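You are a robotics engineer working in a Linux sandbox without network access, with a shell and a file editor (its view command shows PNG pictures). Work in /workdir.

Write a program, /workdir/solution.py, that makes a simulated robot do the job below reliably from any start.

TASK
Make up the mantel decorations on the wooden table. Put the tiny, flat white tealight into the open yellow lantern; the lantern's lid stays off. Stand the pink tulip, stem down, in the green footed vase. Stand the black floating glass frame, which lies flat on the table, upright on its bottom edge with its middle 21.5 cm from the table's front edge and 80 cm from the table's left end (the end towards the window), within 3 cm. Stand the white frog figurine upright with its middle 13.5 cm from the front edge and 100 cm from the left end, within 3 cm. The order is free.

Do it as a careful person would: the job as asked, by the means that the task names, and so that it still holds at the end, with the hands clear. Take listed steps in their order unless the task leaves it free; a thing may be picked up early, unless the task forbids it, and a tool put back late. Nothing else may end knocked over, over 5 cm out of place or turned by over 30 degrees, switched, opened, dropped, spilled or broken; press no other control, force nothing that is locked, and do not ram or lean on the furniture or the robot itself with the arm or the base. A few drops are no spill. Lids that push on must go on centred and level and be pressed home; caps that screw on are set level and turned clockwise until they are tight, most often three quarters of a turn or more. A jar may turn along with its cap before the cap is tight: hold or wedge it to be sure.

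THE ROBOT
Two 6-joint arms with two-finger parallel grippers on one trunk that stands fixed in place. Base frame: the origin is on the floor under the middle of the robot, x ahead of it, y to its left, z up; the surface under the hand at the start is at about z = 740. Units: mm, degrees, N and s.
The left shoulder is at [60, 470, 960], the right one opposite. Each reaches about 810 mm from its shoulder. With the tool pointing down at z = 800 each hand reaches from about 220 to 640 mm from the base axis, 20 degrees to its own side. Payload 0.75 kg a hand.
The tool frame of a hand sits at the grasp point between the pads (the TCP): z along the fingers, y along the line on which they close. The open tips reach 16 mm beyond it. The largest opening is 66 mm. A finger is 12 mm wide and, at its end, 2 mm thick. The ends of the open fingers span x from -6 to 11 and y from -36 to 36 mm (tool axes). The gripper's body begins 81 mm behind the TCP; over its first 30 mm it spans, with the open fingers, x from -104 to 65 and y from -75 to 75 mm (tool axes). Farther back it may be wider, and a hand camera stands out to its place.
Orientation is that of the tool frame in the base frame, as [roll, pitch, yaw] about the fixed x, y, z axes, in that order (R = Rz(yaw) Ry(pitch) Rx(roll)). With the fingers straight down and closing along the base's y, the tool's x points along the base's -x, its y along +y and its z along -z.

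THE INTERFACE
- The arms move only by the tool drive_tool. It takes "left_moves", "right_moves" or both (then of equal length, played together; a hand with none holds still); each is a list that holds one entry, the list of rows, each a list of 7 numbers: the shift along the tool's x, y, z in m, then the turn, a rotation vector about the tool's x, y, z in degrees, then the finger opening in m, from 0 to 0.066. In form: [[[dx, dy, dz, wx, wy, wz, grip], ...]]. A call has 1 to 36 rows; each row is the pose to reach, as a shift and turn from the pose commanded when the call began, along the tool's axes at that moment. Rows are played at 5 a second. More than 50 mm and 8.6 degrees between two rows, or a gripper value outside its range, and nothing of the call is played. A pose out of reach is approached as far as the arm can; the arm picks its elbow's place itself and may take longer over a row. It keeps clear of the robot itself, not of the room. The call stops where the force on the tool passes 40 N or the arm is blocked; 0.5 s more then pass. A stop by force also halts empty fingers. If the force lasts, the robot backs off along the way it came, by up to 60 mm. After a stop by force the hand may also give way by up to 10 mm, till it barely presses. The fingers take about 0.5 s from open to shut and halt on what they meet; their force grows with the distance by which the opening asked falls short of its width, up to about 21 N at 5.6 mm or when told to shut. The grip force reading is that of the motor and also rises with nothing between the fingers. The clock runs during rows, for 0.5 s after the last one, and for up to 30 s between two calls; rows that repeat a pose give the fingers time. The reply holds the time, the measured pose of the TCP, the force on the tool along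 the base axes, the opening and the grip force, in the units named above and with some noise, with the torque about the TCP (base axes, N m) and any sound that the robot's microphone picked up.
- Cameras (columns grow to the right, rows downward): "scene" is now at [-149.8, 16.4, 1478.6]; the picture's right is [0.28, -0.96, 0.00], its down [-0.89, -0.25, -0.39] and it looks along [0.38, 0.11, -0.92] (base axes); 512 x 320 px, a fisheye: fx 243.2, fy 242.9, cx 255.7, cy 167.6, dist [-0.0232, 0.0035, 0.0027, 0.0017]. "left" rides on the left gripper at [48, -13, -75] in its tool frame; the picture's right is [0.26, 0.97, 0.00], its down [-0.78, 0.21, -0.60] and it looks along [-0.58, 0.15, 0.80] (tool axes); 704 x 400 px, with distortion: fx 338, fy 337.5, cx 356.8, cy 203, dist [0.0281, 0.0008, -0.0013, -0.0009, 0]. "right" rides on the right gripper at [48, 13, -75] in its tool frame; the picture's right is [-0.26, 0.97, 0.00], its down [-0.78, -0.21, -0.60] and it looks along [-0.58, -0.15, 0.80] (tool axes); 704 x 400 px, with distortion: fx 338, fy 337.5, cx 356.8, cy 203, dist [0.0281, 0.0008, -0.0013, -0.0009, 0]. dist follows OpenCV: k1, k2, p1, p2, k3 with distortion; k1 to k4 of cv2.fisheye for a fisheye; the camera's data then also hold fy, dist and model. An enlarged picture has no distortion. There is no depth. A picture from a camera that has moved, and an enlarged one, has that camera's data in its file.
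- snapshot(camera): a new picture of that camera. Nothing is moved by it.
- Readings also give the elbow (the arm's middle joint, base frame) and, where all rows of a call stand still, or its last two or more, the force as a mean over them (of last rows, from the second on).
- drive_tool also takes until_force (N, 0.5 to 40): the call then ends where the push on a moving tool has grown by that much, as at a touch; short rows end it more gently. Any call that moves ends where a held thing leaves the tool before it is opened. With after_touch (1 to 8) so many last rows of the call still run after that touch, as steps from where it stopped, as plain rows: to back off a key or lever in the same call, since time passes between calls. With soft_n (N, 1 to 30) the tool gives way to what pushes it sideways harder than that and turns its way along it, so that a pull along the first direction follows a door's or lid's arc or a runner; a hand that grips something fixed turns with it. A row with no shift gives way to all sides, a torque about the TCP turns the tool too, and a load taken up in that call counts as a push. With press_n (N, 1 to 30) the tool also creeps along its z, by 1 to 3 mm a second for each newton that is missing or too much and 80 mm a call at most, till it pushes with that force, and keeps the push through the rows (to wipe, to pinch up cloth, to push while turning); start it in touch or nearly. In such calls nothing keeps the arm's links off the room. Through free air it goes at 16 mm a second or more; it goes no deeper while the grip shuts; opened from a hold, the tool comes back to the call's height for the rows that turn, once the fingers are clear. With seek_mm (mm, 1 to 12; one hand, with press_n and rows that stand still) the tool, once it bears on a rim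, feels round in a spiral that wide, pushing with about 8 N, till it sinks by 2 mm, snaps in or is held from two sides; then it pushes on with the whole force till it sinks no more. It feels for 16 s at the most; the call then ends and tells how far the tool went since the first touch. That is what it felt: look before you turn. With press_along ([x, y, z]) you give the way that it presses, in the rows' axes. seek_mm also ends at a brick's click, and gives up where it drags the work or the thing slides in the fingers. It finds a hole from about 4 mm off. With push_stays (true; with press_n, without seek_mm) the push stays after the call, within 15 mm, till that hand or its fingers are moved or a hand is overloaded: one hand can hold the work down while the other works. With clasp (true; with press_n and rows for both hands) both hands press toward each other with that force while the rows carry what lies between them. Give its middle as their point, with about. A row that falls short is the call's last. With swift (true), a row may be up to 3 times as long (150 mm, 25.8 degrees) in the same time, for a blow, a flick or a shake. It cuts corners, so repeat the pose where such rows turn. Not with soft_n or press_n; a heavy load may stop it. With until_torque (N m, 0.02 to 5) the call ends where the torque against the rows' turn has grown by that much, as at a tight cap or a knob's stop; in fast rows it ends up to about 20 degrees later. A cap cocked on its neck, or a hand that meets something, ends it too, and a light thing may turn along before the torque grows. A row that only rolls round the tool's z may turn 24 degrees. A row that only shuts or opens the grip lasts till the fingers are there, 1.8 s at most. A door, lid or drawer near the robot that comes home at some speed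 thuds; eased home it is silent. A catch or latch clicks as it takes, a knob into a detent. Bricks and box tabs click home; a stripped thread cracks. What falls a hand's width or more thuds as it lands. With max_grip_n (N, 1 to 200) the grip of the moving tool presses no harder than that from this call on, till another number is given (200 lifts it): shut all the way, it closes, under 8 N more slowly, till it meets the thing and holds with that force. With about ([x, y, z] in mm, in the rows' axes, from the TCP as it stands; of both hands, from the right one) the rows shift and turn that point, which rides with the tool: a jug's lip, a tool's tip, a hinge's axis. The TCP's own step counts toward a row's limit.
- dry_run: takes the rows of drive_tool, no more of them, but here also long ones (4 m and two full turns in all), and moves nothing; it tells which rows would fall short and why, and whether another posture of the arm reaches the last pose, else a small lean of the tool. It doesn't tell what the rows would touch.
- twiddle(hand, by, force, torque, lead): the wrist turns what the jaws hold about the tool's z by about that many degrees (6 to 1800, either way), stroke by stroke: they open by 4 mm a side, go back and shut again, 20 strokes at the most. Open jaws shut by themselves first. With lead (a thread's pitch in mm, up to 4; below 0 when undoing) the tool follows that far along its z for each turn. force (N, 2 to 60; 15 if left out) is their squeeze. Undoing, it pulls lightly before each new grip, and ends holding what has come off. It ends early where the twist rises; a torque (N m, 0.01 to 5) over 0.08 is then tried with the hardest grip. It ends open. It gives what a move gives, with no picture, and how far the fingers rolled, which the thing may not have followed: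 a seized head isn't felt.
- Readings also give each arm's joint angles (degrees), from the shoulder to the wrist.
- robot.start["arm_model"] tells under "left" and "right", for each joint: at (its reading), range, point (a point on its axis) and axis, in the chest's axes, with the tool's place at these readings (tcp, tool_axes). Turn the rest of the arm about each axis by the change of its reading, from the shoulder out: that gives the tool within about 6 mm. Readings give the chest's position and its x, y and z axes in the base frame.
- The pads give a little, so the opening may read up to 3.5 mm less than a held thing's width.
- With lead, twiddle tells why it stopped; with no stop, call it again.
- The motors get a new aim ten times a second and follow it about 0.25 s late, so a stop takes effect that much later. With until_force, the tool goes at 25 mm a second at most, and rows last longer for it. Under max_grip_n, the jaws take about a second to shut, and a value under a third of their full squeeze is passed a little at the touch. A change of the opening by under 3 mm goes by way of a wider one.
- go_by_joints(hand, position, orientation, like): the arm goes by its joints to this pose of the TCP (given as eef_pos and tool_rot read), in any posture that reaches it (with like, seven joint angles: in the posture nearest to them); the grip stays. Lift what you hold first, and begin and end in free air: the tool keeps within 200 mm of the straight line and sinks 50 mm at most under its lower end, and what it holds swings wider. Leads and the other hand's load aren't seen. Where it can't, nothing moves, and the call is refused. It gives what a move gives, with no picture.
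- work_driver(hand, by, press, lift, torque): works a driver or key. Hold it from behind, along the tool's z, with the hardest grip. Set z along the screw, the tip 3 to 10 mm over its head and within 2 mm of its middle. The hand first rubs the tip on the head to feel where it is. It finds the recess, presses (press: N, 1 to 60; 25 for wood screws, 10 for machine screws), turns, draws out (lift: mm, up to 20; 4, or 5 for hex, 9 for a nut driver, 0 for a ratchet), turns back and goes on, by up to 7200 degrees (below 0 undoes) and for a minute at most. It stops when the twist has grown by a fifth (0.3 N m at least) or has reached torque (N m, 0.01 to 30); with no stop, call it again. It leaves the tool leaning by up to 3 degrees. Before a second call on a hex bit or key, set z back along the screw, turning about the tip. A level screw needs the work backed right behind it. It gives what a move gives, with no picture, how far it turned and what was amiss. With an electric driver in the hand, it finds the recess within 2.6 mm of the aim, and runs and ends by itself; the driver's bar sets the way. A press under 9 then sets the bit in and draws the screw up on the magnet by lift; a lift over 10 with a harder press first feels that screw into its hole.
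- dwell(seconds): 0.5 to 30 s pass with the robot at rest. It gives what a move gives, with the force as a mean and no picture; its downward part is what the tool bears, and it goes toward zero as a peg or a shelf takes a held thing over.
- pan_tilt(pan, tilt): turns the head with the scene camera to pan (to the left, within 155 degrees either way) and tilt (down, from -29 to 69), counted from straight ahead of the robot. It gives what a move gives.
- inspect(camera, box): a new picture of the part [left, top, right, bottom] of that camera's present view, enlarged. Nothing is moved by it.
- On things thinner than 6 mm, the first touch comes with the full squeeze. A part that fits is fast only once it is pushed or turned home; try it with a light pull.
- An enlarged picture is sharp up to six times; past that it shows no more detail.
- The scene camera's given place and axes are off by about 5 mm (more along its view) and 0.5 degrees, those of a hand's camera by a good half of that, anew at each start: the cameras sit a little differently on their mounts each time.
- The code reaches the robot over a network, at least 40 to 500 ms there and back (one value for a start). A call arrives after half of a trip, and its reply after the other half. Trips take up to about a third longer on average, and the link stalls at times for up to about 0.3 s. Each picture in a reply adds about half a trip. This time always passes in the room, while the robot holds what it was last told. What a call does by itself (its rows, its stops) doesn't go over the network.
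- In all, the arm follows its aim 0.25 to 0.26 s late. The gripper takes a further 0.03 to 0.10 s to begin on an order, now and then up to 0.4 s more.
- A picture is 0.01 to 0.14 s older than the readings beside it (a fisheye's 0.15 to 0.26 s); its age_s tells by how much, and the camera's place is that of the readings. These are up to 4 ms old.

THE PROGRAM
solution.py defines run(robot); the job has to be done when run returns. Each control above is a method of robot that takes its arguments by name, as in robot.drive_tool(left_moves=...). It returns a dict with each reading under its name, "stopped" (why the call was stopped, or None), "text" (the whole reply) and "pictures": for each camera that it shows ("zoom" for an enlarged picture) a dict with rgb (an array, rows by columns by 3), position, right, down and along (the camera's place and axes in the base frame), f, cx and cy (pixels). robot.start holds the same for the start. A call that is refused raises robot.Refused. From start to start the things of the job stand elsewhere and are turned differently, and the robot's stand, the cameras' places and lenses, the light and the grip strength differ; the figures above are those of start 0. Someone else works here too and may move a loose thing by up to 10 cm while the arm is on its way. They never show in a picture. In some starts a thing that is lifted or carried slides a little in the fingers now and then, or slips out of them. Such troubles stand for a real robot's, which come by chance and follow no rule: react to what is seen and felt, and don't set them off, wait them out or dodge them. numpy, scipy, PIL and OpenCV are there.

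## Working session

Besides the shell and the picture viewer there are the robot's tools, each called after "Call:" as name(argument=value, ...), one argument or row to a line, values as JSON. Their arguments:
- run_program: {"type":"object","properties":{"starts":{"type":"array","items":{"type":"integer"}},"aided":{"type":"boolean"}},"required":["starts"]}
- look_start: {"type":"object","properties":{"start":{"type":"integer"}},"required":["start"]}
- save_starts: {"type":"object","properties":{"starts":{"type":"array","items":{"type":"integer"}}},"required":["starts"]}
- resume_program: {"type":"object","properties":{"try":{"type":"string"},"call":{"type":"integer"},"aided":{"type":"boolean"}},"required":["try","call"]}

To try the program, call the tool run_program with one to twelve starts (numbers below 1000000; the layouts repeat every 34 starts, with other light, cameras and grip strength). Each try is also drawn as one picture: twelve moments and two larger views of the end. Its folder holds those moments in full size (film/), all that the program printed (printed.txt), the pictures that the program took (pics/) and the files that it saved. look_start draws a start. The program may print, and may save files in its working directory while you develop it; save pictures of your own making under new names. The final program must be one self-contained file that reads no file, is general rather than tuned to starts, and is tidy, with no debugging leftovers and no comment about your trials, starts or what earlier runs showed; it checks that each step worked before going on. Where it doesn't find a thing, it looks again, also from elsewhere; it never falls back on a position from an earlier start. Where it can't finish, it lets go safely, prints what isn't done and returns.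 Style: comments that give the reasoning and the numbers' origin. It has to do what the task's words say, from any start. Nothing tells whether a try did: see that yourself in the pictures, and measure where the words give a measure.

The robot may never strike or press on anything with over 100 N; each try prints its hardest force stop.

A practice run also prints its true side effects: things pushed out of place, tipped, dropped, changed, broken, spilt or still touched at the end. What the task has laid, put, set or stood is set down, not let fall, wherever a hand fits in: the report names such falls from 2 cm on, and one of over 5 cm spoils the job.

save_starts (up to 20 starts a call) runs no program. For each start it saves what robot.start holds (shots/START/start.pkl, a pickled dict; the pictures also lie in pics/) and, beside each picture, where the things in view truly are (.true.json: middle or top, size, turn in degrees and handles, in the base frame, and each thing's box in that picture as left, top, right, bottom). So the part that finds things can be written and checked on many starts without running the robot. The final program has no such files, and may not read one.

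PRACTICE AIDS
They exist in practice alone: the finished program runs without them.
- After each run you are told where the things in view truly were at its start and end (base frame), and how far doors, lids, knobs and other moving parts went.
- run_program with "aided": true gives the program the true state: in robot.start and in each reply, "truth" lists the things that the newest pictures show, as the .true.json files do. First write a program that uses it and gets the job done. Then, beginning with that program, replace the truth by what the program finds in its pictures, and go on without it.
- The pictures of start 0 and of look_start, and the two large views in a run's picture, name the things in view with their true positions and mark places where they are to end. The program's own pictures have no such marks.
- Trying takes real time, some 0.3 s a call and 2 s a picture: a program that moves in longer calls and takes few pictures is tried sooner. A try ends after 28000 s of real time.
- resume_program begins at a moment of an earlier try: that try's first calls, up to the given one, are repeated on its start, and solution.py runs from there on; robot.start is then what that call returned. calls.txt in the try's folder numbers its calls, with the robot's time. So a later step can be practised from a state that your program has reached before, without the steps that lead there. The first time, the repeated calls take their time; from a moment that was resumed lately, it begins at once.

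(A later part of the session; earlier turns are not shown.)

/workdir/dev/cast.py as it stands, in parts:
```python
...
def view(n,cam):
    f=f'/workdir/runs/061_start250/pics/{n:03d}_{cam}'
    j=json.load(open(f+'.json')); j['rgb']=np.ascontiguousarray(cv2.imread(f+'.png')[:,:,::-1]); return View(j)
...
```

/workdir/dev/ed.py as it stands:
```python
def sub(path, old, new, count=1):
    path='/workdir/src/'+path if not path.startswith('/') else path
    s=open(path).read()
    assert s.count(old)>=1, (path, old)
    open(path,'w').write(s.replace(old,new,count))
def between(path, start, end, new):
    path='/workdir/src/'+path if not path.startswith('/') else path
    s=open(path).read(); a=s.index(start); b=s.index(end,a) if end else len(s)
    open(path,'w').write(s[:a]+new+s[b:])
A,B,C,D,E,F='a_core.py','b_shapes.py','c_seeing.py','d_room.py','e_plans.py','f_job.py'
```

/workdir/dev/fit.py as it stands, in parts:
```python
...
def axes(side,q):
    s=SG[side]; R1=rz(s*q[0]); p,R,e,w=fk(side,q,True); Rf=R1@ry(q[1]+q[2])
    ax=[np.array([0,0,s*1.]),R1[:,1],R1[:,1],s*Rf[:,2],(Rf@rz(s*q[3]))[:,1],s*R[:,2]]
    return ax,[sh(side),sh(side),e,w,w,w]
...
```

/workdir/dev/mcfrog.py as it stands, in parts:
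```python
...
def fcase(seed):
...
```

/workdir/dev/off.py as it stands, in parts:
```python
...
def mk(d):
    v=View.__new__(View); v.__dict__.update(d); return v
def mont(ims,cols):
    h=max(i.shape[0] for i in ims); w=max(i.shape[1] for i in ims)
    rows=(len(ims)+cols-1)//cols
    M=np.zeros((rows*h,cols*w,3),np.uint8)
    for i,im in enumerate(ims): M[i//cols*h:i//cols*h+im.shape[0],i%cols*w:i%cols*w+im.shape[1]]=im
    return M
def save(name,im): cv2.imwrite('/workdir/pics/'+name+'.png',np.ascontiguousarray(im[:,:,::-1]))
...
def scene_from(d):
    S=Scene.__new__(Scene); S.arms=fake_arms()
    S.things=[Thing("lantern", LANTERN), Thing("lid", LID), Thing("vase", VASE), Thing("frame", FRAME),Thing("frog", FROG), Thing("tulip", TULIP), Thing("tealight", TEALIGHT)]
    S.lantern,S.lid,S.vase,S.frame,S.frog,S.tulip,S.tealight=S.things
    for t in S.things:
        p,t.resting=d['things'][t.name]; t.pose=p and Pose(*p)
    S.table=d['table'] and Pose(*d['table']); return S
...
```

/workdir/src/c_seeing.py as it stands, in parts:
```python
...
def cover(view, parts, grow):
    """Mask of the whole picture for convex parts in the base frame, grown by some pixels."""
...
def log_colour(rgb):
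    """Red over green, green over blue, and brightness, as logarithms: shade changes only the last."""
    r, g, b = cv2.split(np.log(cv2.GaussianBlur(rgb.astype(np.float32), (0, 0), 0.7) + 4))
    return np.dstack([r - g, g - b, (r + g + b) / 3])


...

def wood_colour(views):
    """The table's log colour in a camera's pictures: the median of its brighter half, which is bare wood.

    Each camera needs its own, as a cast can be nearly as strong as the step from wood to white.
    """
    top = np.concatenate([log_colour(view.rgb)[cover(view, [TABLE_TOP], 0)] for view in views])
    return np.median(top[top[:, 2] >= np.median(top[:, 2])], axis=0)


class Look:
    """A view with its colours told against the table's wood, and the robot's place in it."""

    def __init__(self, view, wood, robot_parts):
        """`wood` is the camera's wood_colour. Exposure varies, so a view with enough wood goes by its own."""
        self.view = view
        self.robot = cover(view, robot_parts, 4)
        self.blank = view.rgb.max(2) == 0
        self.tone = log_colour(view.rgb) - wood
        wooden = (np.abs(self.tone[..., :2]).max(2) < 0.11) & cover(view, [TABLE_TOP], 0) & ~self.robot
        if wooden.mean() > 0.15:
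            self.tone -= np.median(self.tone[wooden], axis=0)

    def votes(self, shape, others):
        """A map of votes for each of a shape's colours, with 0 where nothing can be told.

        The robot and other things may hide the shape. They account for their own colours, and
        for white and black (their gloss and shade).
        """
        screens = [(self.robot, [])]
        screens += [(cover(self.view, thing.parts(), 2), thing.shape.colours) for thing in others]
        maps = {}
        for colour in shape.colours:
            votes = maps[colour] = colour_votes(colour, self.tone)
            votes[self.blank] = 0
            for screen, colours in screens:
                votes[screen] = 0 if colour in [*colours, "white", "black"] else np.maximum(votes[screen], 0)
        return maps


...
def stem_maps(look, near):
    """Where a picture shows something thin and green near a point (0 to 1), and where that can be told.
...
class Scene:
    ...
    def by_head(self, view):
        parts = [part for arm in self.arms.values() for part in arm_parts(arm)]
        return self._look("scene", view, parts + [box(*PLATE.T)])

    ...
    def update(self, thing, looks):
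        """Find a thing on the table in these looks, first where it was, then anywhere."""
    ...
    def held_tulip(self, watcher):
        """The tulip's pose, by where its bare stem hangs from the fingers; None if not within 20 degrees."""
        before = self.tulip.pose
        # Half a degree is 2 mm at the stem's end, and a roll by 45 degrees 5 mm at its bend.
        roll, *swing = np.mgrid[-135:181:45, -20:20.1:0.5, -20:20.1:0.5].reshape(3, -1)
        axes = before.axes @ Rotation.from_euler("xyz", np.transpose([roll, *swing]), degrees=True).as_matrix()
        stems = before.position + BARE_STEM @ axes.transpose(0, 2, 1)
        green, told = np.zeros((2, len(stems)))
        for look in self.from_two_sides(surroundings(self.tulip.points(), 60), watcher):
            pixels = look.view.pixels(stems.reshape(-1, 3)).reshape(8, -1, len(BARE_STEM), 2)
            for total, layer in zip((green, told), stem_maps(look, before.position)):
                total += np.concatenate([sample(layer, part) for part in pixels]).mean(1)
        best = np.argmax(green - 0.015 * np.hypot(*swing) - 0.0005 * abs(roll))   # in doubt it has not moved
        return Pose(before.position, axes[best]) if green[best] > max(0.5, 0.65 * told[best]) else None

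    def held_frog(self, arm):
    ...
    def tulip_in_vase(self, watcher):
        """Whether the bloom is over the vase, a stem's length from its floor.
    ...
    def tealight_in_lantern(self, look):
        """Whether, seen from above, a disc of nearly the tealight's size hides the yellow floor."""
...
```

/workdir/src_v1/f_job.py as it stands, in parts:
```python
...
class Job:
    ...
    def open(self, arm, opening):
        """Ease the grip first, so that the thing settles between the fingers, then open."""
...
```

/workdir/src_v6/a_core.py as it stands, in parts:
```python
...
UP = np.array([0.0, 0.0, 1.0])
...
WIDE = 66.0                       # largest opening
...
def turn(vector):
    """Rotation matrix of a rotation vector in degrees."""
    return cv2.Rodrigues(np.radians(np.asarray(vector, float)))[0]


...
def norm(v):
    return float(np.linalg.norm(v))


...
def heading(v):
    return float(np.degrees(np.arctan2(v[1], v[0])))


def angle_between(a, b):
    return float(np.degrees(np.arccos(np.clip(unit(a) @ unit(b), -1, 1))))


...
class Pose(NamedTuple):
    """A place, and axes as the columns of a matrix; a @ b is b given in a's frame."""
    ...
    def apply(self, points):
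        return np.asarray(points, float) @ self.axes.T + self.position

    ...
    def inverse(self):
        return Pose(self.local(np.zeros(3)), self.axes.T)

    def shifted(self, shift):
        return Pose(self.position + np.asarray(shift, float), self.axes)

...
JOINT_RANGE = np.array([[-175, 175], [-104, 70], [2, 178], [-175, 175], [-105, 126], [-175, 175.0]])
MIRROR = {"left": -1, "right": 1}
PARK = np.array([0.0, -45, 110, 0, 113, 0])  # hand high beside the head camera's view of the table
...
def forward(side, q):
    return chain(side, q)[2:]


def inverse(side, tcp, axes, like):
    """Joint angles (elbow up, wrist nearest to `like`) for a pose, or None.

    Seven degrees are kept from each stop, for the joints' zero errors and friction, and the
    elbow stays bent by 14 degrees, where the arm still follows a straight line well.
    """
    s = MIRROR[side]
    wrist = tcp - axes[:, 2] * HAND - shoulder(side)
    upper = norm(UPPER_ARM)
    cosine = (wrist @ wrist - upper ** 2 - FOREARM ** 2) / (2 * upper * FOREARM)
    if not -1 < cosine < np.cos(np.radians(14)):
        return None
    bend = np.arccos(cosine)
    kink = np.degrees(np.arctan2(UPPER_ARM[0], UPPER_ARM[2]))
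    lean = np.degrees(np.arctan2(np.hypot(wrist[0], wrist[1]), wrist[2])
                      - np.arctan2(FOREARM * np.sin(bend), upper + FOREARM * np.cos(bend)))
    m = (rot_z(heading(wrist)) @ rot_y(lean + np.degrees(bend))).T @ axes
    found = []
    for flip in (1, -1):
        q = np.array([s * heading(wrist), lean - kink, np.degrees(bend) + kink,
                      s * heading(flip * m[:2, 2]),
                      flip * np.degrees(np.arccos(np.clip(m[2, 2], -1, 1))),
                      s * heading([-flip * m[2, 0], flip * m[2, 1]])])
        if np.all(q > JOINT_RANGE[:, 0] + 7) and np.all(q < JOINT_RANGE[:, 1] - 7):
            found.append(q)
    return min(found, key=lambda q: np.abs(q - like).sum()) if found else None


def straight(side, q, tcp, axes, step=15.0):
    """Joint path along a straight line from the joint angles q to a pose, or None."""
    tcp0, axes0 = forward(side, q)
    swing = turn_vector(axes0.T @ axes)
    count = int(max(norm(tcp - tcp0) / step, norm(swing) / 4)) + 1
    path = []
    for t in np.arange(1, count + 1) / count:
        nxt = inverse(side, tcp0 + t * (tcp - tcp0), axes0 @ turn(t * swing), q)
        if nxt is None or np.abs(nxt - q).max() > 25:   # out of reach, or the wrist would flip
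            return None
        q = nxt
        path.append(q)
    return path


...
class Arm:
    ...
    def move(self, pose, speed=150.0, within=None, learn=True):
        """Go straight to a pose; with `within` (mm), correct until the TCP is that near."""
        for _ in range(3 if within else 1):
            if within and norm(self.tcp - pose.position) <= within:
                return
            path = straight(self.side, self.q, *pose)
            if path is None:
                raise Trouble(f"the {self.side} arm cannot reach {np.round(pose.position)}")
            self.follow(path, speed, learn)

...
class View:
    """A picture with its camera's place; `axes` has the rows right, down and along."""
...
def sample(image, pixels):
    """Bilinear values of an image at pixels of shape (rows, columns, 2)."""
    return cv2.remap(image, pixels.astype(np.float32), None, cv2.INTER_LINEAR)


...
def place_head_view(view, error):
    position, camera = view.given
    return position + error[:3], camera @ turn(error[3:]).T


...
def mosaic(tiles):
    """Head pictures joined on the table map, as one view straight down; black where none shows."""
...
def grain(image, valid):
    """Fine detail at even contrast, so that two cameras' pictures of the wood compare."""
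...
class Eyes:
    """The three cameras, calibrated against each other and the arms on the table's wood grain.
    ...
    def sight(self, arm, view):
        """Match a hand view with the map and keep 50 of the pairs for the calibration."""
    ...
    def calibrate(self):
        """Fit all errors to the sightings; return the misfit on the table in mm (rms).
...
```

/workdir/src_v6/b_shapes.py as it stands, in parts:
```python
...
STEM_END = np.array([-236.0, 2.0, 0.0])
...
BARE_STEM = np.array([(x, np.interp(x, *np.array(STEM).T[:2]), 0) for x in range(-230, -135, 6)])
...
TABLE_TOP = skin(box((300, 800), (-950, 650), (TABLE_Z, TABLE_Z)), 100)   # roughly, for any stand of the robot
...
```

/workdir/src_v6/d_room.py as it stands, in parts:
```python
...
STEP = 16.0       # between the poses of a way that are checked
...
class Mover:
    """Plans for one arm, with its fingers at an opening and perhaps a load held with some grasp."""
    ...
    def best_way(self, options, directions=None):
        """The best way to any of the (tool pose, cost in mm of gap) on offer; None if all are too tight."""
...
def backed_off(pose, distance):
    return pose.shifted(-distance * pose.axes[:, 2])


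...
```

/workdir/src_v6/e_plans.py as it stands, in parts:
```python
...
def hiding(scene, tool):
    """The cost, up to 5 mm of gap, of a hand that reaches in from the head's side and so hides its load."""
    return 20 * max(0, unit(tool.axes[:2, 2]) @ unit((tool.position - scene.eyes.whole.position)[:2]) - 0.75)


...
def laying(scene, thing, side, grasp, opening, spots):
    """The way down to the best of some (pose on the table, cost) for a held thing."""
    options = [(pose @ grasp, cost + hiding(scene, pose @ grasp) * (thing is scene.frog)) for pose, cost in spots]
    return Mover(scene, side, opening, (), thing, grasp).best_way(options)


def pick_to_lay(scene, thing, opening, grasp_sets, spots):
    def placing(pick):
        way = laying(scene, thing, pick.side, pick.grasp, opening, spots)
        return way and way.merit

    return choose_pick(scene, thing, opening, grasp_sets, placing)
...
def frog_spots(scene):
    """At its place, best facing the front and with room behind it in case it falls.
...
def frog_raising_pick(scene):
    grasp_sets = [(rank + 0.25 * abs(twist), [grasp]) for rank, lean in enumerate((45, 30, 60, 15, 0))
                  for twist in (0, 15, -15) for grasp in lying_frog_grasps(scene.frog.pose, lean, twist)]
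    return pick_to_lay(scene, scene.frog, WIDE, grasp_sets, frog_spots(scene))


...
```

```bash
cd /workdir && cat > /tmp/e2.py <<'E'
exec(open('/workdir/dev/ed.py').read())
sub(A,'''def inverse(side, tcp, axes, like):
    """Joint angles (elbow up, wrist nearest to `like`) for a pose, or None.

    Seven degrees are kept from each stop, for the joints' zero errors and friction, and the
''','''def inverse(side, tcp, axes, like, margin=7):
    """Joint angles (elbow up, wrist nearest to `like`) for a pose, or None.

    A margin is kept from each stop, for the joints' zero errors and friction, and the
''')
sub(A,"np.all(q > JOINT_RANGE[:, 0] + 7) and np.all(q < JOINT_RANGE[:, 1] - 7)","np.all(q > JOINT_RANGE[:, 0] + margin) and np.all(q < JOINT_RANGE[:, 1] - margin)")
sub(A,"def straight(side, q, tcp, axes, step=15.0):","def straight(side, q, tcp, axes, margin=7):")
sub(A,"count = int(max(norm(tcp - tcp0) / step, norm(swing) / 4)) + 1","count = int(max(norm(tcp - tcp0) / 15, norm(swing) / 4)) + 1")
sub(A,"axes0 @ turn(t * swing), q)","axes0 @ turn(t * swing), q, margin)")
sub(A,"            path = straight(self.side, self.q, *pose)\n","            path = straight(self.side, self.q, *pose, margin=2)   # corrections may use what the plans have left\n")
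sub(E,'''    """The way down to the best of some (pose on the table, cost) for a held thing."""
    options = [(pose @ grasp, cost + hiding(scene, pose @ grasp) * (thing is scene.frog)) for pose, cost in spots]
''','''    """The way down to the best of some (pose on the table, cost) for a held thing.

    It costs 8 mm of gap where the arm could not also go a step lower and draw back from there.
    """
    options = []
    for pose, cost in spots:
        tool = pose @ grasp
        stuck = inverse(side, *backed_off(tool.shifted(-STEP * UP), 50), PARK) is None
        options.append((tool, cost + 8 * stuck + hiding(scene, tool) * (thing is scene.frog)))
''')
E
python3 /tmp/e2.py; grep -n "straight(" src/*.py
cat > dev/stuck.py <<'E'
import sys; av=sys.argv[1:]; sys.argv=sys.argv[:1]
exec(open('/workdir/dev/mcfrog.py').read())
new=laying
def old(scene, thing, side, grasp, opening, spots):
    options = [(pose @ grasp, cost + hiding(scene, pose @ grasp) * (thing is scene.frog)) for pose, cost in spots]
    return Mover(scene, side, opening, (), thing, grasp).best_way(options)
for seed in range(int(av[0]),int(av[1])):
    if seed%3==0: continue
    S,out=fcase(seed)
    for fn in (old,new):
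        laying=fn; t=time.time()
        try:
            p=frog_raising_pick(S); w=laying(S,S.frog,p.side,p.grasp,WIDE,frog_spots(S))
            st=[inverse(p.side,*backed_off(w.pose.shifted(-STEP*UP),50),PARK,m) is None for m in (7,2)]
            out.append(f'| g{p.way.gap:.0f} t{angle_between(w.pose.axes[:,2],-UP):.0f} g{w.gap:.0f} hide {hiding(S,w.pose):.0f} q{np.round(w.path[0][3:]).astype(int).tolist()} {"STUCK"*sum(st)} {time.time()-t:.0f}s')
        except Trouble: out.append('| none')
    print(*out,flush=True)
E
timeout 400 python3 dev/stuck.py 0 45 > /tmp/stuck.txt 2>&1 &
cat > dev/woodcmp.py <<'E'
import sys,glob,pickle,numpy as np,cv2,json
sys.path.insert(0,'/workdir'); import solution_061 as O
exec(open('/workdir/dev/off.py').read())
np.set_printoptions(precision=2)
for run in sys.argv[1:]:
    W={}; ds=[]
    for f in sorted(glob.glob(run+'/look_*')):
        d=pickle.load(open(f,'rb'))
        if d['wood'] is None: continue
        v=dict(d['view']); v['rgb']=cv2.imdecode(v['rgb'],1); v=mk(v)
        if d['cam'] not in W: W[d['cam']]=wood_colour([v]) if d['cam']=='scene' else d['wood']
        o=O.Look(v,d['wood'],d['parts']); n=Look(v,W[d['cam']],d['parts'])
        e=(o.tone-n.tone)[0,0]; ds.append(e)
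        if abs(e[:2]).max()>0.035 or abs(e[2])>0.35: print('  ',f,d['cam'],e,'old',o.wood,'ref',W[d['cam']])
    print(run,len(ds),np.abs(ds).mean(0).round(3).tolist(),np.abs(ds).max(0),flush=True)
E
timeout 400 python3 dev/woodcmp.py runs/040_* runs/038_start204 runs/022_start115 runs/037_start148 runs/037_start150; wait; cat /tmp/stuck.txt
```

```text
src/a_core.py:180:def straight(side, q, tcp, axes, margin=7):
src/a_core.py:326:            path = straight(self.side, self.q, *pose, margin=2)   # corrections may use what the plans have left
src/d_room.py:79:            step = straight(self.side, path[-1], *pose)
src/d_room.py:113:            step = straight(self.side, q, *pose.shifted(STEP * UP))
src/d_room.py:142:            step = straight(self.side, path[-1], *pose)
   runs/040_start214/look_0096.pkl scene [-0.04 -0.03  0.09] old [0.19 0.24 5.04] ref [0.16 0.21 5.12]
   runs/040_start214/look_0098.pkl scene [-0.04 -0.03  0.09] old [0.19 0.24 5.04] ref [0.16 0.21 5.12]
   runs/040_start214/look_0129.pkl left [-0.03 -0.04  0.19] old [0.19 0.24 4.79] ref [0.16 0.2  4.98]
   runs/040_start214/look_0133.pkl left [-0.03 -0.04  0.19] old [0.19 0.24 4.79] ref [0.16 0.2  4.98]
   runs/040_start214/look_0231.pkl left [-0.03 -0.04  0.19] old [0.19 0.24 4.79] ref [0.16 0.2  4.98]
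runs/040_start214 64 [0.009999999776482582, 0.008999999612569809, 0.026000000536441803] [0.04 0.04 0.19]
runs/040_start215 58 [0.008999999612569809, 0.004999999888241291, 0.020999999716877937] [0.03 0.02 0.08]
runs/040_start216 55 [0.00800000037997961, 0.004000000189989805, 0.014000000432133675] [0.03 0.02 0.07]
runs/040_start217 55 [0.003000000026077032, 0.0020000000949949026, 0.007000000216066837] [0.02 0.01 0.12]
runs/040_start218 55 [0.004000000189989805, 0.003000000026077032, 0.012000000104308128] [0.03 0.02 0.12]
runs/040_start219 73 [0.003000000026077032, 0.0020000000949949026, 0.007000000216066837] [0.03 0.02 0.15]
runs/040_start220 67 [0.0020000000949949026, 0.0020000000949949026, 0.006000000052154064] [0.03 0.02 0.06]
runs/040_start221 59 [0.004999999888241291, 0.004000000189989805, 0.010999999940395355] [0.03 0.02 0.21]
   runs/040_start222/look_0139.pkl scene [-0.04 -0.03  0.1 ] old [0.25 0.28 4.97] ref [0.21 0.25 5.07]
   runs/040_start222/look_0141.pkl scene [-0.04 -0.03  0.1 ] old [0.25 0.28 4.98] ref [0.21 0.25 5.07]
   runs/040_start222/look_0164.pkl scene [-0.05 -0.03  0.14] old [0.26 0.28 4.93] ref [0.21 0.25 5.07]
   runs/040_start222/look_0165.pkl scene [-0.05 -0.03  0.14] old [0.26 0.28 4.93] ref [0.21 0.25 5.07]
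   runs/040_start222/look_0170.pkl scene [-0.05 -0.03  0.14] old [0.26 0.28 4.93] ref [0.21 0.25 5.07]
   runs/040_start222/look_0171.pkl scene [-0.05 -0.03  0.14] old [0.26 0.28 4.93] ref [0.21 0.25 5.07]
   runs/040_start222/look_0182.pkl scene [-0.05 -0.03  0.14] old [0.26 0.28 4.93] ref [0.21 0.25 5.07]
   runs/040_start222/look_0185.pkl scene [-0.05 -0.03  0.14] old [0.26 0.28 4.93] ref [0.21 0.25 5.07]
runs/040_start222 64 [0.007000000216066837, 0.004999999888241291, 0.01899999938905239] [0.05 0.03 0.14]
runs/040_start223 55 [0.004000000189989805, 0.003000000026077032, 0.008999999612569809] [0.03 0.02 0.05]
   runs/040_start224/look_0100.pkl left [-0.01 -0.04  0.02] old [0.23 0.25 4.98] ref [0.22 0.21 5.  ]
runs/040_start224 57 [0.007000000216066837, 0.006000000052154064, 0.01899999938905239] [0.03 0.04 0.12]
runs/040_start225 61 [0.0020000000949949026, 0.0020000000949949026, 0.004000000189989805] [0.03 0.02 0.08]
runs/038_start204 56 [0.003000000026077032, 0.003000000026077032, 0.00800000037997961] [0.03 0.03 0.14]
runs/022_start115 51 [0.007000000216066837, 0.004999999888241291, 0.017000000923871994] [0.02 0.02 0.07]
runs/037_start148 59 [0.009999999776482582, 0.007000000216066837, 0.020999999716877937] [0.03 0.03 0.08]
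runs/037_start150 53 [0.004999999888241291, 0.004000000189989805, 0.012000000104308128] [0.03 0.02 0.08]
1 L16 x0 255 head [289. 959.] y-260 lying 29 | none | none
2 L28 x0 255 head [ 320. 1020.] y-256 lying 16 | g7 t90 g15 hide 0 q[91, 90, -147]  0s | g7 t90 g15 hide 0 q[91, 90, -147]  0s
4 L24 x0 205 head [ 326. 1039.] y-239 lying 27 | none | none
5 L22 x0 255 head [ 176. 1099.] y-330 lying 15 | g18 t84 g18 hide 0 q[-9, -85, -2]  0s | g18 t84 g18 hide 0 q[-9, -85, -2]  0s
7 L32 x0 205 head [ 215. 1245.] y-452 lying -43 | g18 t86 g18 hide 0 q[61, 99, -159]  0s | g18 t86 g18 hide 0 q[61, 99, -159]  0s
8 L24 x0 205 head [ 254. 1037.] y-222 lying 15 | g18 t90 g18 hide 0 q[-79, -88, 12]  0s | g18 t90 g18 hide 0 q[-79, -88, 12]  0s
10 L26 x0 305 head [ 241. 1147.] y-496 lying -9 | none | none
11 L4 x0 305 head [ 229. 1285.] y-482 lying -13 | g18 t75 g18 hide 3 q[47, -64, -11]  0s | g18 t75 g18 hide 3 q[47, -64, -11]  0s
13 L30 x0 205 head [ 230. 1273.] y-565 lying 24 | none | none
14 L5 x0 205 head [ 296. 1184.] y-428 lying 26 | none | none
16 L18 x0 205 head [ 225. 1206.] y-403 lying -12 | none | none
17 L25 x0 255 head [ 134. 1103.] y-401 lying 28 | g18 t71 g14 hide 0 q[24, -69, -2]  0s | g18 t71 g14 hide 0 q[24, -69, -2]  0s
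19 L20 x0 205 head [ 190. 1151.] y-339 lying -19 | g14 t87 g18 hide 0 q[77, 91, -146]  1s | g14 t87 g18 hide 0 q[77, 91, -146]  1s
20 L30 x0 205 head [ 279. 1204.] y-450 lying -14 | none | none
22 L26 x0 305 head [ 267. 1082.] y-379 lying -52 | none | none
23 L1 x0 205 head [ 283. 1227.] y-377 lying -47 | none | none
25 L17 x0 255 head [ 228. 1129.] y-399 lying 3 | g9 t90 g18 hide 0 q[71, 99, -156]  0s | g9 t90 g18 hide 0 q[71, 99, -156]  0s
26 L29 x0 305 head [ 259. 1132.] y-366 lying -21 | none | none
28 L22 x0 255 head [ 235. 1125.] y-382 lying 39 | g14 t70 g18 hide 0 q[7, -62, -18]  1s | g14 t70 g18 hide 0 q[7, -62, -18]  1s
29 L31 x0 255 head [  95. 1090.] y-297 lying -5 | g18 t60 g18 hide 2 q[60, -48, -21]  0s | g18 t60 g18 hide 2 q[60, -48, -21]  0s
31 L18 x0 205 head [ 137. 1327.] y-522 lying -11 | g18 t84 g18 hide 0 q[62, 99, -154]  0s | g18 t84 g18 hide 0 q[62, 99, -154]  0s
32 L29 x0 305 head [ 122. 1120.] y-327 lying -43 | g18 t60 g18 hide 2 q[44, -45, -15]  0s | g18 t60 g18 hide 2 q[44, -45, -15]  0s
34 L2 x0 305 head [ 191. 1120.] y-348 lying 10 | g18 t90 g18 hide 0 q[90, 91, -154]  0s | g18 t90 g18 hide 0 q[90, 91, -154]  0s
35 L3 x0 205 head [ 298. 1104.] y-369 lying 3 | none | none
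37 L5 x0 205 head [ 313. 1120.] y-364 lying 23 | none | none
38 L8 x0 305 head [ 275. 1187.] y-467 lying 12 | none | none
40 L19 x0 205 head [ 260. 1119.] y-337 lying -32 | none | none
41 L22 x0 255 head [ 315. 1009.] y-266 lying 38 | none | none
43 L17 x0 255 head [ 226. 1092.] y-366 lying 7 | none | none
44 L22 x0 255 head [ 168. 1064.] y-286 lying 5 | g18 t60 g18 hide 2 q[60, -48, -21]  0s | g18 t60 g18 hide 2 q[60, -48, -21]  0s
```

```bash
cd /workdir && ls -t dev | head -50 | tr '\n' ' '; grep -l "held_tulip\|stem_maps" dev/*.py; grep -n "held_tulip\|tulip_done\|tealight_done\|held_frog" runs/040_start222/log.txt | cut -c1-200
```

```text
woodcmp.py stuck.py cast.py sheet.py first.py upd.py hull.py expo.py probe.py force_putback.py mc.py wrap.py tables.py resume.py sights.py all34.py off.py plan_all.py mcfrog.py rests.py heldfit.py plan_frog.py t6.py frogfit2.py fl.py ed.py t5.py frogfit.py col.py frog_occ.npy carve.py t4.py t3.py common.py fr.py t2.py fit.py reg2.py reg.py t1.py lib0.py dev/heldfit.py
dev/wrap.py
9:  142 #61  tealight_done  -> False (0s)
21:  206 #97  tealight_done  -> False (0s)
42:  270 #137  tealight_done  -> True (14s)
43:  270 #137  tulip_done  -> False (0s)
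52:  330 #167     held_tulip was [ 358.8  495.1 1087.2] true [[350.0, 496.0, 1086.0], 2] -> mid [ 359.5  493.7 1087.2] tilt 1 (7s)
54:  334 #173     held_tulip was [ 360.   495.1 1073.6] true [[351.0, 496.0, 1072.0], 2] -> mid [ 360.8  493.7 1073.6] tilt 1 (8s)
62:  359 #187  tulip_done  -> True (19s)
77:  439 #232    held_frog true [[334.0, -211.0, 805.0], 1] -> back 1.0 side 1.0 c [ 343.3 -213.   803.7] (5s)
87:  468 #247  tealight_done  -> True (12s)
89:  483 #254  tulip_done  -> True (22s)
```

```bash
cd /workdir && cat > dev/checks.py <<'E'
# replays the checks that rest on the fall-back wood colour, old against new
import re
exec(open('/workdir/dev/off.py').read())
sys.path.insert(0,'/workdir'); import solution_061 as O
def raw(f):
    d=pickle.load(open(f,'rb')); v=dict(d['view']); v['rgb']=cv2.imdecode(v['rgb'],1); d['view']=mk(v); return d
for run in sys.argv[1:]:
    fs=sorted(glob.glob(run+'/look_*')); W={}
    for f in fs:
        d=pickle.load(open(f,'rb'))
        if d['cam'] not in W and d['wood'] is not None: W[d['cam']]=wood_colour([raw(f)['view']]) if d['cam']=='scene' else d['wood']-[0.01,0.01,-0.05]
    out=[]
    for line in open(run+'/log.txt'):
        m=re.search(r'#(\d+) +(held_tulip|tulip_done|tealight_done)',line)
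        if not m or '(0s)' in line: continue
        ds=[raw(f) for f in fs if int(f[-8:-4])<=int(m.group(1))and int(f[-8:-4])>int(m.group(1))-4][-2:]
        if not ds: continue
        res=[]
        for new in (0,1):
            L=[Look(d['view'],np.float32(W[d['cam']]),d['parts']) if new else O.Look(d['view'],d['wood'],d['parts']) for d in ds]
            S=scene_from(ds[-1]); S.from_two_sides=lambda *a:L
            if m.group(2)=='held_tulip': p=S.held_tulip(None); res.append(p and p.apply(STEM_END))
            elif m.group(2)=='tulip_done': res.append(S.tulip_in_vase(None))
            else: res.append(S.tealight_in_lantern(L[-1]))
        if m.group(2)=='held_tulip': out.append('held %.0f'%norm(res[0]-res[1]) if res[0] is not None and res[1] is not None else f'HELD {res}')
        else: out.append(m.group(2)[:3]+(' ok' if res[0]==res[1] else f' DIFF {res}'))
    print(run,*out,flush=True)
E
(timeout 560 python3 dev/checks.py runs/040_* runs/05[1-4]_* > /tmp/c1.txt 2>&1 &  timeout 560 python3 dev/checks.py runs/038_* runs/044_* runs/063_* > /tmp/c2.txt 2>&1; wait); cat /tmp/c1.txt /tmp/c2.txt
```

```text
runs/040_start214 tea ok held 0 held 0 held 0 tul ok tea ok tul ok
runs/040_start215 tea ok held 4 held 0 held 0 tul ok tea ok tul ok
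runs/040_start216 tea ok held 0 held 0 tul ok tea ok tul ok
runs/040_start217 tea ok held 0 held 0 tul ok tea ok tul ok
runs/040_start218 tea ok HELD [array([299.6, 424.8, 957. ]), None] held 0 tul ok tea ok tul ok
runs/040_start219 tea ok held 4 held 0 held 0 tul ok tea ok tul ok
runs/040_start220 tea ok held 2 held 0 tul ok tea ok tul ok
runs/040_start221 tea ok held 0 held 0 held 0 held 0 tul ok tea ok tul ok
runs/040_start222 tea ok held 2 held 0 tul ok tea ok tul ok
runs/040_start223 tea ok held 0 held 0 tul ok tea ok tul ok
runs/040_start224 tea ok held 0 held 0 tul ok tea ok tul ok
runs/040_start225 tea ok held 3 held 0 tul ok tea ok tul ok
runs/051_start233 tea ok held 0 held 0 held 0 tul ok tea ok tul ok
runs/052_start228 tea ok held 0 held 0 tul ok tea ok tul ok
runs/053_start227 tea ok held 0 held 0 held 0 tul ok tea ok tul ok
runs/054_start235 tea ok held 0 held 0 tul ok tea ok tul ok
runs/038_start201 tea ok held 0 held 0 tul ok tea ok tul ok
runs/038_start202 tea ok held 0 held 0 tul ok tea ok tul ok
runs/038_start203 tea ok held 0 held 0 tul ok tea ok tul ok
runs/038_start204 tea ok held 0 held 0 held 0 tul ok tea ok tul ok
runs/038_start205 tea ok held 0 held 0 tul ok tea ok tul ok
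runs/038_start206 tea ok held 0 held 0 held 0 tul ok tea ok tul ok tea ok tul ok tea ok tul ok
runs/038_start207 tea ok held 0 held 0 held 0 tul ok tea ok tul ok
runs/038_start208 tea ok held 0 held 0 tul ok tea ok tul ok
runs/038_start209 tea ok held 2 held 0 held 0 tul ok tea ok tul ok
runs/038_start210 tea ok held 0 held 0 tul ok tea ok tul ok
runs/038_start211 tea ok held 0 held 0 tul ok tea ok tul ok
runs/038_start212 tea ok held 0 held 0 tul ok tea ok tul ok
runs/044_start227 tea ok held 0 held 0 held 0 tul ok tea ok tul ok
runs/044_start228 tea ok held 0 held 0 tul ok tea ok tul ok
runs/044_start233 tea ok held 0 held 2 held 0 tul ok tea ok tul ok
runs/044_start235 tea ok held 0 held 0 held 0 tul ok tea ok tul ok
runs/063_start250 tea ok held 0 held 0 tul ok
```

```bash
cd /workdir && cat > dev/held2.py <<'E'
import re
exec(open('/workdir/dev/off.py').read())
sys.path.insert(0,'/workdir'); import solution_061 as O
def raw(f):
    d=pickle.load(open(f,'rb')); v=dict(d['view']); v['rgb']=cv2.imdecode(v['rgb'],1); d['view']=mk(v); return d
def measure(S,L):
    before=S.tulip.pose
    roll, *swing = np.mgrid[-135:181:45, -8:8.1:0.5, -8:8.1:0.5].reshape(3, -1)
    axes = before.axes @ Rotation.from_euler("xyz", np.transpose([roll, *swing]), degrees=True).as_matrix()
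    stems = before.position + BARE_STEM @ axes.transpose(0, 2, 1)
    G=[];T=[]
    for look in L:
        pixels = look.view.pixels(stems.reshape(-1, 3)).reshape(8, -1, len(BARE_STEM), 2)
        for total, layer in zip((G,T), stem_maps(look, before.position)):
            total.append(np.concatenate([sample(layer, part) for part in pixels]).mean(1))
    best = np.argmax(sum(G) - 0.015 * np.hypot(*swing) - 0.0005 * abs(roll))
    return np.array(G)[:,best],np.array(T)[:,best],stems[best]
ims=[]
for run in sys.argv[1:]:
    fs=sorted(glob.glob(run+'/look_*')); W={}
    for f in fs:
        d=pickle.load(open(f,'rb'))
        if d['cam'] not in W and d['wood'] is not None: W[d['cam']]=wood_colour([raw(f)['view']]) if d['cam']=='scene' else d['wood']
    out=[]
    for line in open(run+'/log.txt'):
        m=re.search(r'#(\d+) +(held_tulip)',line)
        if not m: continue
        ds=[raw(f) for f in fs if int(f[-8:-4])<=int(m.group(1))and int(f[-8:-4])>int(m.group(1))-4][-2:]
        S=scene_from(ds[-1]); o=[]
        for new in (0,1):
            L=[Look(d['view'],np.float32(W[d['cam']]),d['parts']) if new else O.Look(d['view'],d['wood'],d['parts']) for d in ds]
            G,T,st=measure(S,L); o.append('%.2f'%(G.sum()/T.sum())+('(%.1f)'%G.sum() if G.sum()<0.9 else ''))
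            if len(sys.argv)==2:
                print(G.round(2).tolist(),T.round(2).tolist(),[np.round((log_colour(l.view.rgb)-l.tone)[0,0],2).tolist() for l in L])
                for l in L:
                    im=l.view.rgb.copy()
                    for u,v in l.view.pixels(st[[0,-1]]): cv2.circle(im,(int(u),int(v)),6,(255,0,255),1)
                    a,b=stem_maps(l,S.tulip.pose.position)
                    ims+=[cv2.resize(im,(340,340)),cv2.resize(np.uint8(np.dstack([a,a,1-b+a])*255),(340,340))]
        out.append('/'.join(o))
    print(run,*out,flush=True)
if ims: save('v1',mont(ims[:8],4))
E
python3 dev/held2.py runs/040_start218; grep -n "held_tulip" runs/040_start218/log.txt; python3 dev/held2.py runs/040_* runs/05[1-4]_* runs/038_* runs/044_* runs/063_*
```

```text
[0.8600000143051147, 0.5799999833106995] [1.0, 1.0] [[0.1899999976158142, 0.2199999988079071, 5.039999961853027], [0.1599999964237213, 0.1899999976158142, 5.150000095367432]]
[0.8399999737739563, 0.5799999833106995] [1.0, 1.0] [[0.17000000178813934, 0.2199999988079071, 5.059999942779541], [0.1599999964237213, 0.1899999976158142, 5.150000095367432]]
[0.8199999928474426, 0.6200000047683716] [0.9599999785423279, 1.0] [[0.1899999976158142, 0.2199999988079071, 5.039999961853027], [0.1599999964237213, 0.1899999976158142, 5.150000095367432]]
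[0.8100000023841858, 0.6200000047683716] [0.9599999785423279, 1.0] [[0.17000000178813934, 0.2199999988079071, 5.059999942779541], [0.1599999964237213, 0.1899999976158142, 5.150000095367432]]
runs/040_start218 0.72/0.71 0.74/0.73
29:  289 #134     held_tulip was [ 303.1  423.6 1087.9] true [[303.0, 419.0, 1087.0], 1] -> mid [ 301.9  422.4 1088. ] tilt 2 (8s)
31:  292 #139     held_tulip was [ 305.5  424.6 1074.3] true [[306.0, 420.0, 1073.0], 1] -> mid [ 304.3  423.4 1074.3] tilt 1 (7s)
runs/040_start214 0.93/0.92 0.92/0.90 0.91/0.89
runs/040_start215 0.89/0.87 0.91/0.89 0.90/0.89
runs/040_start216 0.90/0.89 0.89/0.88
runs/040_start217 0.89/0.89 0.89/0.88
runs/040_start218 0.72/0.71 0.74/0.73
runs/040_start219 0.84/0.83 0.85/0.84 0.86/0.85
runs/040_start220 0.91/0.90 0.92/0.90
runs/040_start221 0.80/0.80 0.82/0.82 0.86/0.85 0.87/0.86
runs/040_start222 0.91/0.90 0.91/0.89
runs/040_start223 0.86/0.85 0.86/0.85
runs/040_start224 0.84/0.83 0.83/0.83
runs/040_start225 0.91/0.86 0.90/0.86
runs/051_start233 0.88/0.87 0.88/0.87 0.88/0.88
runs/052_start228 0.92/0.91 0.91/0.90
runs/053_start227 0.93/0.92 0.92/0.92 0.93/0.92
runs/054_start235 0.86/0.86 0.88/0.87
runs/038_start201 0.90/0.89 0.89/0.89
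runs/038_start202 0.76/0.75 0.79/0.79
runs/038_start203 0.85/0.83 0.84/0.83
runs/038_start204 0.89/0.88 0.95/0.93 0.93/0.93
runs/038_start205 0.88/0.87 0.86/0.84
runs/038_start206 0.90/0.88 0.92/0.91 0.92/0.90
runs/038_start207 0.91/0.89 0.92/0.90 0.91/0.88
runs/038_start208 0.93/0.92 0.92/0.92
runs/038_start209 0.89/0.88 0.89/0.88 0.88/0.87
runs/038_start210 0.77/0.75 0.78/0.77
runs/038_start211 0.95/0.94 0.94/0.93
runs/038_start212 0.80/0.80 0.83/0.82
runs/044_start227 0.90/0.90 0.92/0.91 0.91/0.90
runs/044_start228 0.93/0.93 0.92/0.91
runs/044_start233 0.84/0.84 0.88/0.85 0.87/0.85
runs/044_start235 0.76/0.76 0.80/0.79 0.81/0.80
runs/063_start250 0.86/0.85 0.86/0.85
```

View /workdir/pics/v1.png

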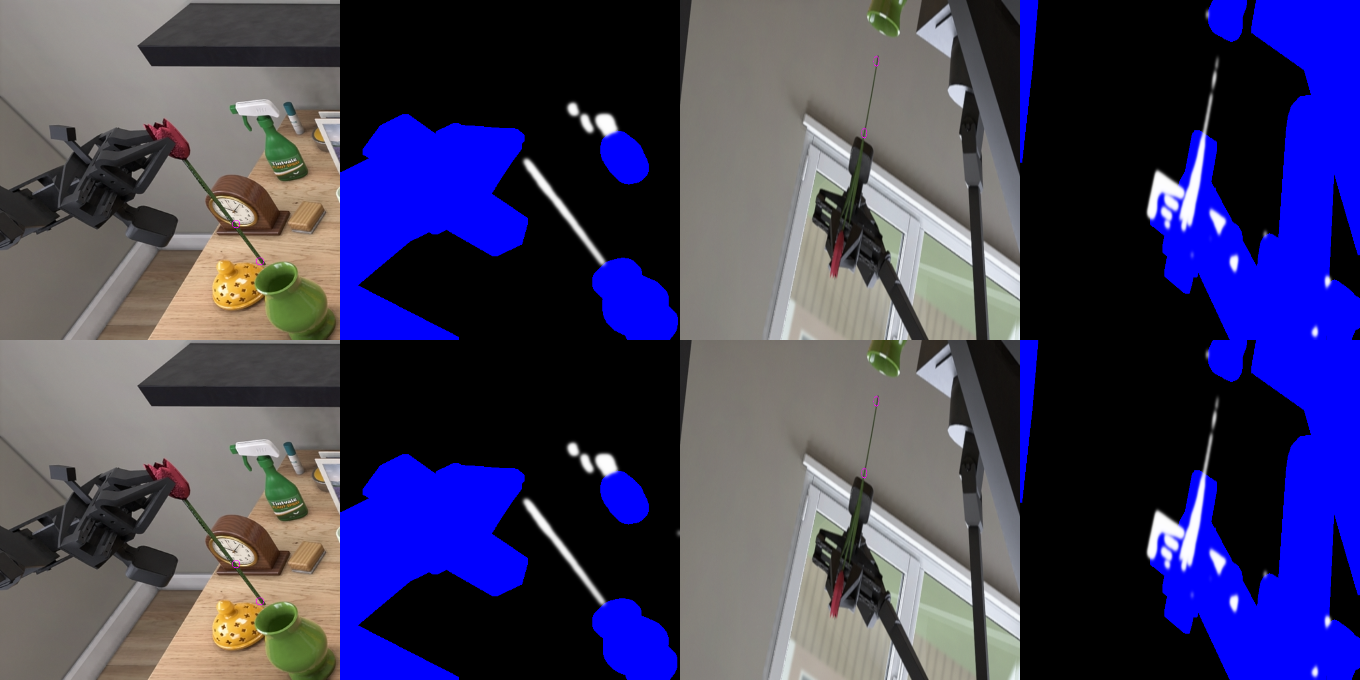

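```bash
cd /workdir && cat > /tmp/e3.py <<'E'
exec(open('/workdir/dev/ed.py').read())
between(C,'def wood_colour','class Look:','''def wooden(tone):
    """Where log colours less the wood's are within its grain and shade, and not half way to white."""
    return np.all(np.abs(tone) < [0.12, 0.11, 0.8], axis=-1)


def wood_colour(views):
    """The table's log colour in a camera's pictures; the brighter half of its top is mostly bare wood.

    Each camera needs its own, as a cast can be nearly as strong as the step from wood to white.
    """
    top = np.concatenate([log_colour(view.rgb)[cover(view, [TABLE_TOP], 0)] for view in views])
    lit = np.median(top[top[:, 2] >= np.median(top[:, 2])], axis=0)
    return np.median(top[wooden(top - lit)], axis=0)


''')
sub(C,'''        wooden = (np.abs(self.tone[..., :2]).max(2) < 0.11) & cover(view, [TABLE_TOP], 0) & ~self.robot
        if wooden.mean() > 0.15:
            self.tone -= np.median(self.tone[wooden], axis=0)
''','''        bare = wooden(self.tone) & cover(view, [TABLE_TOP], 0) & ~self.robot
        if bare.mean() > 0.15:
            self.tone -= np.median(self.tone[bare], axis=0)
''')
sub(C,'''        return Pose(before.position, axes[best]) if green[best] > max(0.5, 0.65 * told[best]) else None
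''','''        found = green[best] > max(0.5, 0.6 * told[best])   # a fit in only one of two clear views gives half
        return Pose(before.position, axes[best]) if found else None
''')
E
python3 /tmp/e3.py && python3 dev/cast.py | cut -c1-150
cat > dev/startup.py <<'E'
# replays calibration, table and first look of clean runs from their pngs: old build against src
import json,re
exec(open('/workdir/dev/off.py').read())
sys.path.insert(0,'/workdir'); import solution_061 as O
from types import SimpleNamespace as NS
def ortho(m): u,_,vt=np.linalg.svd(np.array(m,float)); return u@vt
CAM={'right':ortho([[-0.26,0.97,0],[-0.78,-0.21,-0.6],[-0.58,-0.15,0.8]]),'left':ortho([[0.26,0.97,0],[-0.78,0.21,-0.6],[-0.58,0.15,0.8]])}
def view(f):
    j=json.load(open(f[:-4]+'.json')); j['rgb']=np.ascontiguousarray(cv2.imread(f)[:,:,::-1]); return View(j)
for run in sys.argv[1:]:
    g=lambda c:sorted(glob.glob(f'{run}/pics/*_{c}.png'))
    E=Eyes.__new__(Eyes); E.error=np.zeros(6); E.sightings=[]; E.whole=view(g('scene')[1])
    E.arms={s:NS(side=s,zero=np.zeros(6),mount=np.zeros(6),balks=[],width=66,q=PARK,pose=Pose(*forward(s,PARK))) for s in MIRROR}
    E.tiles=[view(f) for f in g('zoom')[:11]]; rgb=mosaic(E.tiles).rgb; E.grain=grain(rgb,rgb.max(2)>0)
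    for s,arm in E.arms.items():
        arm.read=PARK
        for f in g(s)[1:8]:
            v=view(f); axes=ortho(v.axes.T@CAM[s]); arm.read=inverse(s,v.position-axes@[48,13*MIRROR[s],-75],axes,arm.read,0); E.sight(arm,v)
    rms=E.calibrate(); tiles=[view(f) for f in g('zoom')[11:21]]
    for t in tiles: t.position,t.axes=place_head_view(t,E.error)
    res=[]
    for cls in (O.Scene,Scene):
        S=cls(E); L=[S.by_head(mosaic(tiles))]
        for th in S.things: S.update(th,L)
        res.append(S)
    o,n=res
    print(run,'rms %.2f'%rms,'table',n.table.position[:2],'diff',(n.table.position-o.table.position)[:2],'%.2f'%(heading(n.table.axes[:,0])-heading(o.table.axes[:,0])),
      'things',[None if a.pose is None or b.pose is None else round(norm(a.pose.position-b.pose.position),1) for a,b in zip(o.things,n.things)],[b.name for a,b in zip(o.things,n.things) if (a.pose is None)!=(b.pose is None)],'wood',[np.round(100*(n.wood[k]-o.wood[k])).astype(int).tolist() for k in n.wood],flush=True)
E
(timeout 570 python3 dev/startup.py runs/061_* > /tmp/c1.txt 2>&1 &  timeout 570 python3 dev/startup.py runs/055_* > /tmp/c2.txt 2>&1; wait); cat /tmp/c1.txt /tmp/c2.txt
```

```text
{'right': [0.3499999940395355, 0.3100000023841858, 5.03000020980835], 'scene': [0.23000000417232513, 0.25999999046325684, 5.010000228881836]}
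360 True [ 547.2 -182.5  767.5] yaw 24 [[6557.68, 0.89, 0.98, 0.0], [577.61, 0.06, 0.97, 0.0]] wood [0.3499999940395355, 0.3199999928474426, 4.9800000
368 True [ 547.2 -182.6  767.6] yaw 24 [[6388.01, 0.88, 0.98, 0.0], [572.27, 0.06, 0.97, 0.0]] wood [0.3499999940395355, 0.3199999928474426, 5.0100002
374 True [ 547.  -182.4  768. ] yaw 24 [[4648.39, 0.65, 0.96, 0.0], [508.61, 0.05, 0.97, 0.0]] wood [0.3499999940395355, 0.3199999928474426, 5.1100001
392 True [ 547.2 -182.5  767.1] yaw 24 [[6566.99, 0.89, 0.98, 0.0], [576.81, 0.06, 0.97, 0.0]] wood [0.3499999940395355, 0.3199999928474426, 4.9899997
398 True [ 547.1 -182.3  767.9] yaw 24 [[6379.59, 0.88, 0.98, 0.0], [565.33, 0.06, 0.95, 0.0]] wood [0.3499999940395355, 0.33000001311302185, 4.940000
404 True [ 546.9 -182.4  767.6] yaw 25 [[4586.32, 0.64, 0.96, 0.0], [504.84, 0.05, 0.97, 0.0]] wood [0.3499999940395355, 0.3199999928474426, 5.0900001
runs/061_start250 rms 0.32 table [242.8 849.5] diff [0. 0.] 0.00 things [0.5, 0.1, 0.1, 0.1, 0.1, 1.2, 0.0] [] wood [[0, 0, 1], [-1, 1, -9], [3, 7, -4]]
runs/061_start251 rms 0.33 table [263.4 750. ] diff [ 0. -0.] 0.00 things [0.0, 0.0, 0.1, 0.3, 0.1, 0.5, 0.0] [] wood [[0, 0, 1], [-1, 2, -6], [0, 2, -11]]
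runs/061_start252 rms 0.33 table [247.4 749.8] diff [0. 0.] 0.00 things [0.2, 0.0, 0.5, 0.4, 0.1, 0.8, 0.0] [] wood [[0, 0, 1], [0, 1, 2], [0, 2, -6]]
runs/061_start253 rms 0.32 table [307.7 744.4] diff [ 0. -0.] 0.00 things [0.1, 0.0, 0.0, 0.2, 0.1, 0.8, 0.0] [] wood [[0, 0, 0], [-1, 1, 7], [0, 1, 2]]
runs/061_start254 rms 0.32 table [250.7 743.8] diff [-0. -0.] 0.00 things [0.1, 0.4, 0.4, 0.9, 0.2, 0.3, 0.0] [] wood [[0, 0, 1], [0, 1, 2], [1, 1, -8]]
runs/061_start255 rms 0.34 table [258.2 749.1] diff [-0. -0.] 0.00 things [0.5, 0.1, 0.2, 0.0, 0.0, 5.9, 0.0] [] wood [[0, 0, 1], [0, 1, -7], [1, 2, -3]]
runs/061_start256 rms 0.27 table [213.2 792. ] diff [1.4 0.4] -0.10 things [0.3, 0.1, 0.9, 0.5, 0.4, 0.2, 0.0] [] wood [[0, 0, 1], [0, 1, -1], [0, 1, -10]]
runs/061_start257 rms 0.30 table [218.  742.2] diff [-0. -0.] 0.00 things [0.2, 0.0, 0.0, 0.4, 0.0, 0.3, 0.2] [] wood [[0, 0, 1], [0, 2, 4], [0, 1, 1]]
runs/061_start258 rms 0.30 table [195.8 801.1] diff [ 0. -0.] 0.00 things [0.0, 0.1, 0.0, 0.0, 0.3, 0.3, 0.0] [] wood [[0, 0, 0], [0, 2, -4], [0, 1, 0]]
runs/055_start238 rms 0.32 table [252.2 751. ] diff [0. 0.] 0.00 things [1.0, 0.1, 0.1, 0.0, 0.3, 0.4, 0.2] [] wood [[0, 0, 1], [0, 2, -3], [1, 1, -13]]
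runs/055_start239 rms 0.28 table [203.8 796.8] diff [0. 0.] 0.00 things [0.1, 0.1, 0.0, 0.0, 0.0, 0.6, 0.0] [] wood [[0, 0, 1], [0, 1, -7], [0, 1, -9]]
runs/055_start240 rms 0.31 table [311.2 791.3] diff [ 0. -0.] 0.00 things [0.1, 0.0, 0.8, 0.0, 0.2, 1.6, 0.0] [] wood [[0, 0, 1], [-1, 2, 7], [1, 1, -9]]
runs/055_start241 rms 0.31 table [216.2 740.8] diff [ 0. -0.] 0.00 things [0.0, 0.1, 0.0, 0.1, 0.0, 0.1, 0.1] [] wood [[0, 0, 1], [1, 1, -9], [0, 2, -6]]
runs/055_start242 rms 0.34 table [301.2 795.8] diff [0. 0.] 0.00 things [0.9, 0.0, 0.2, 0.0, 0.3, 0.0, 0.0] [] wood [[0, 0, 1], [-1, 3, -4], [0, 1, -2]]
runs/055_start243 rms 0.29 table [208.4 793.3] diff [-0.  0.] 0.00 things [0.1, 0.1, 0.2, 0.1, 0.4, 0.1, 0.0] [] wood [[0, 0, 1], [0, 3, -7], [1, 1, -1]]
runs/055_start244 rms 0.31 table [304.8 748.1] diff [ 0. -0.] 0.00 things [0.2, 0.0, 0.0, 0.0, 0.0, 0.3, 0.0] [] wood [[0, 0, 1], [-1, 1, -5], [1, 2, -9]]
runs/055_start245 rms 0.32 table [301.5 751. ] diff [0. 0.] 0.00 things [0.0, 0.0, 0.0, 0.0, 0.0, 0.1, 0.0] [] wood [[0, 0, 0], [-1, 1, 3], [0, 2, -7]]
runs/055_start246 rms 0.30 table [308.1 747.1] diff [-0.  0.] 0.00 things [0.1, 0.2, 0.0, 0.1, 0.3, 0.1, 0.0] [] wood [[0, 0, 0], [0, 2, -10], [1, 2, 1]]
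```

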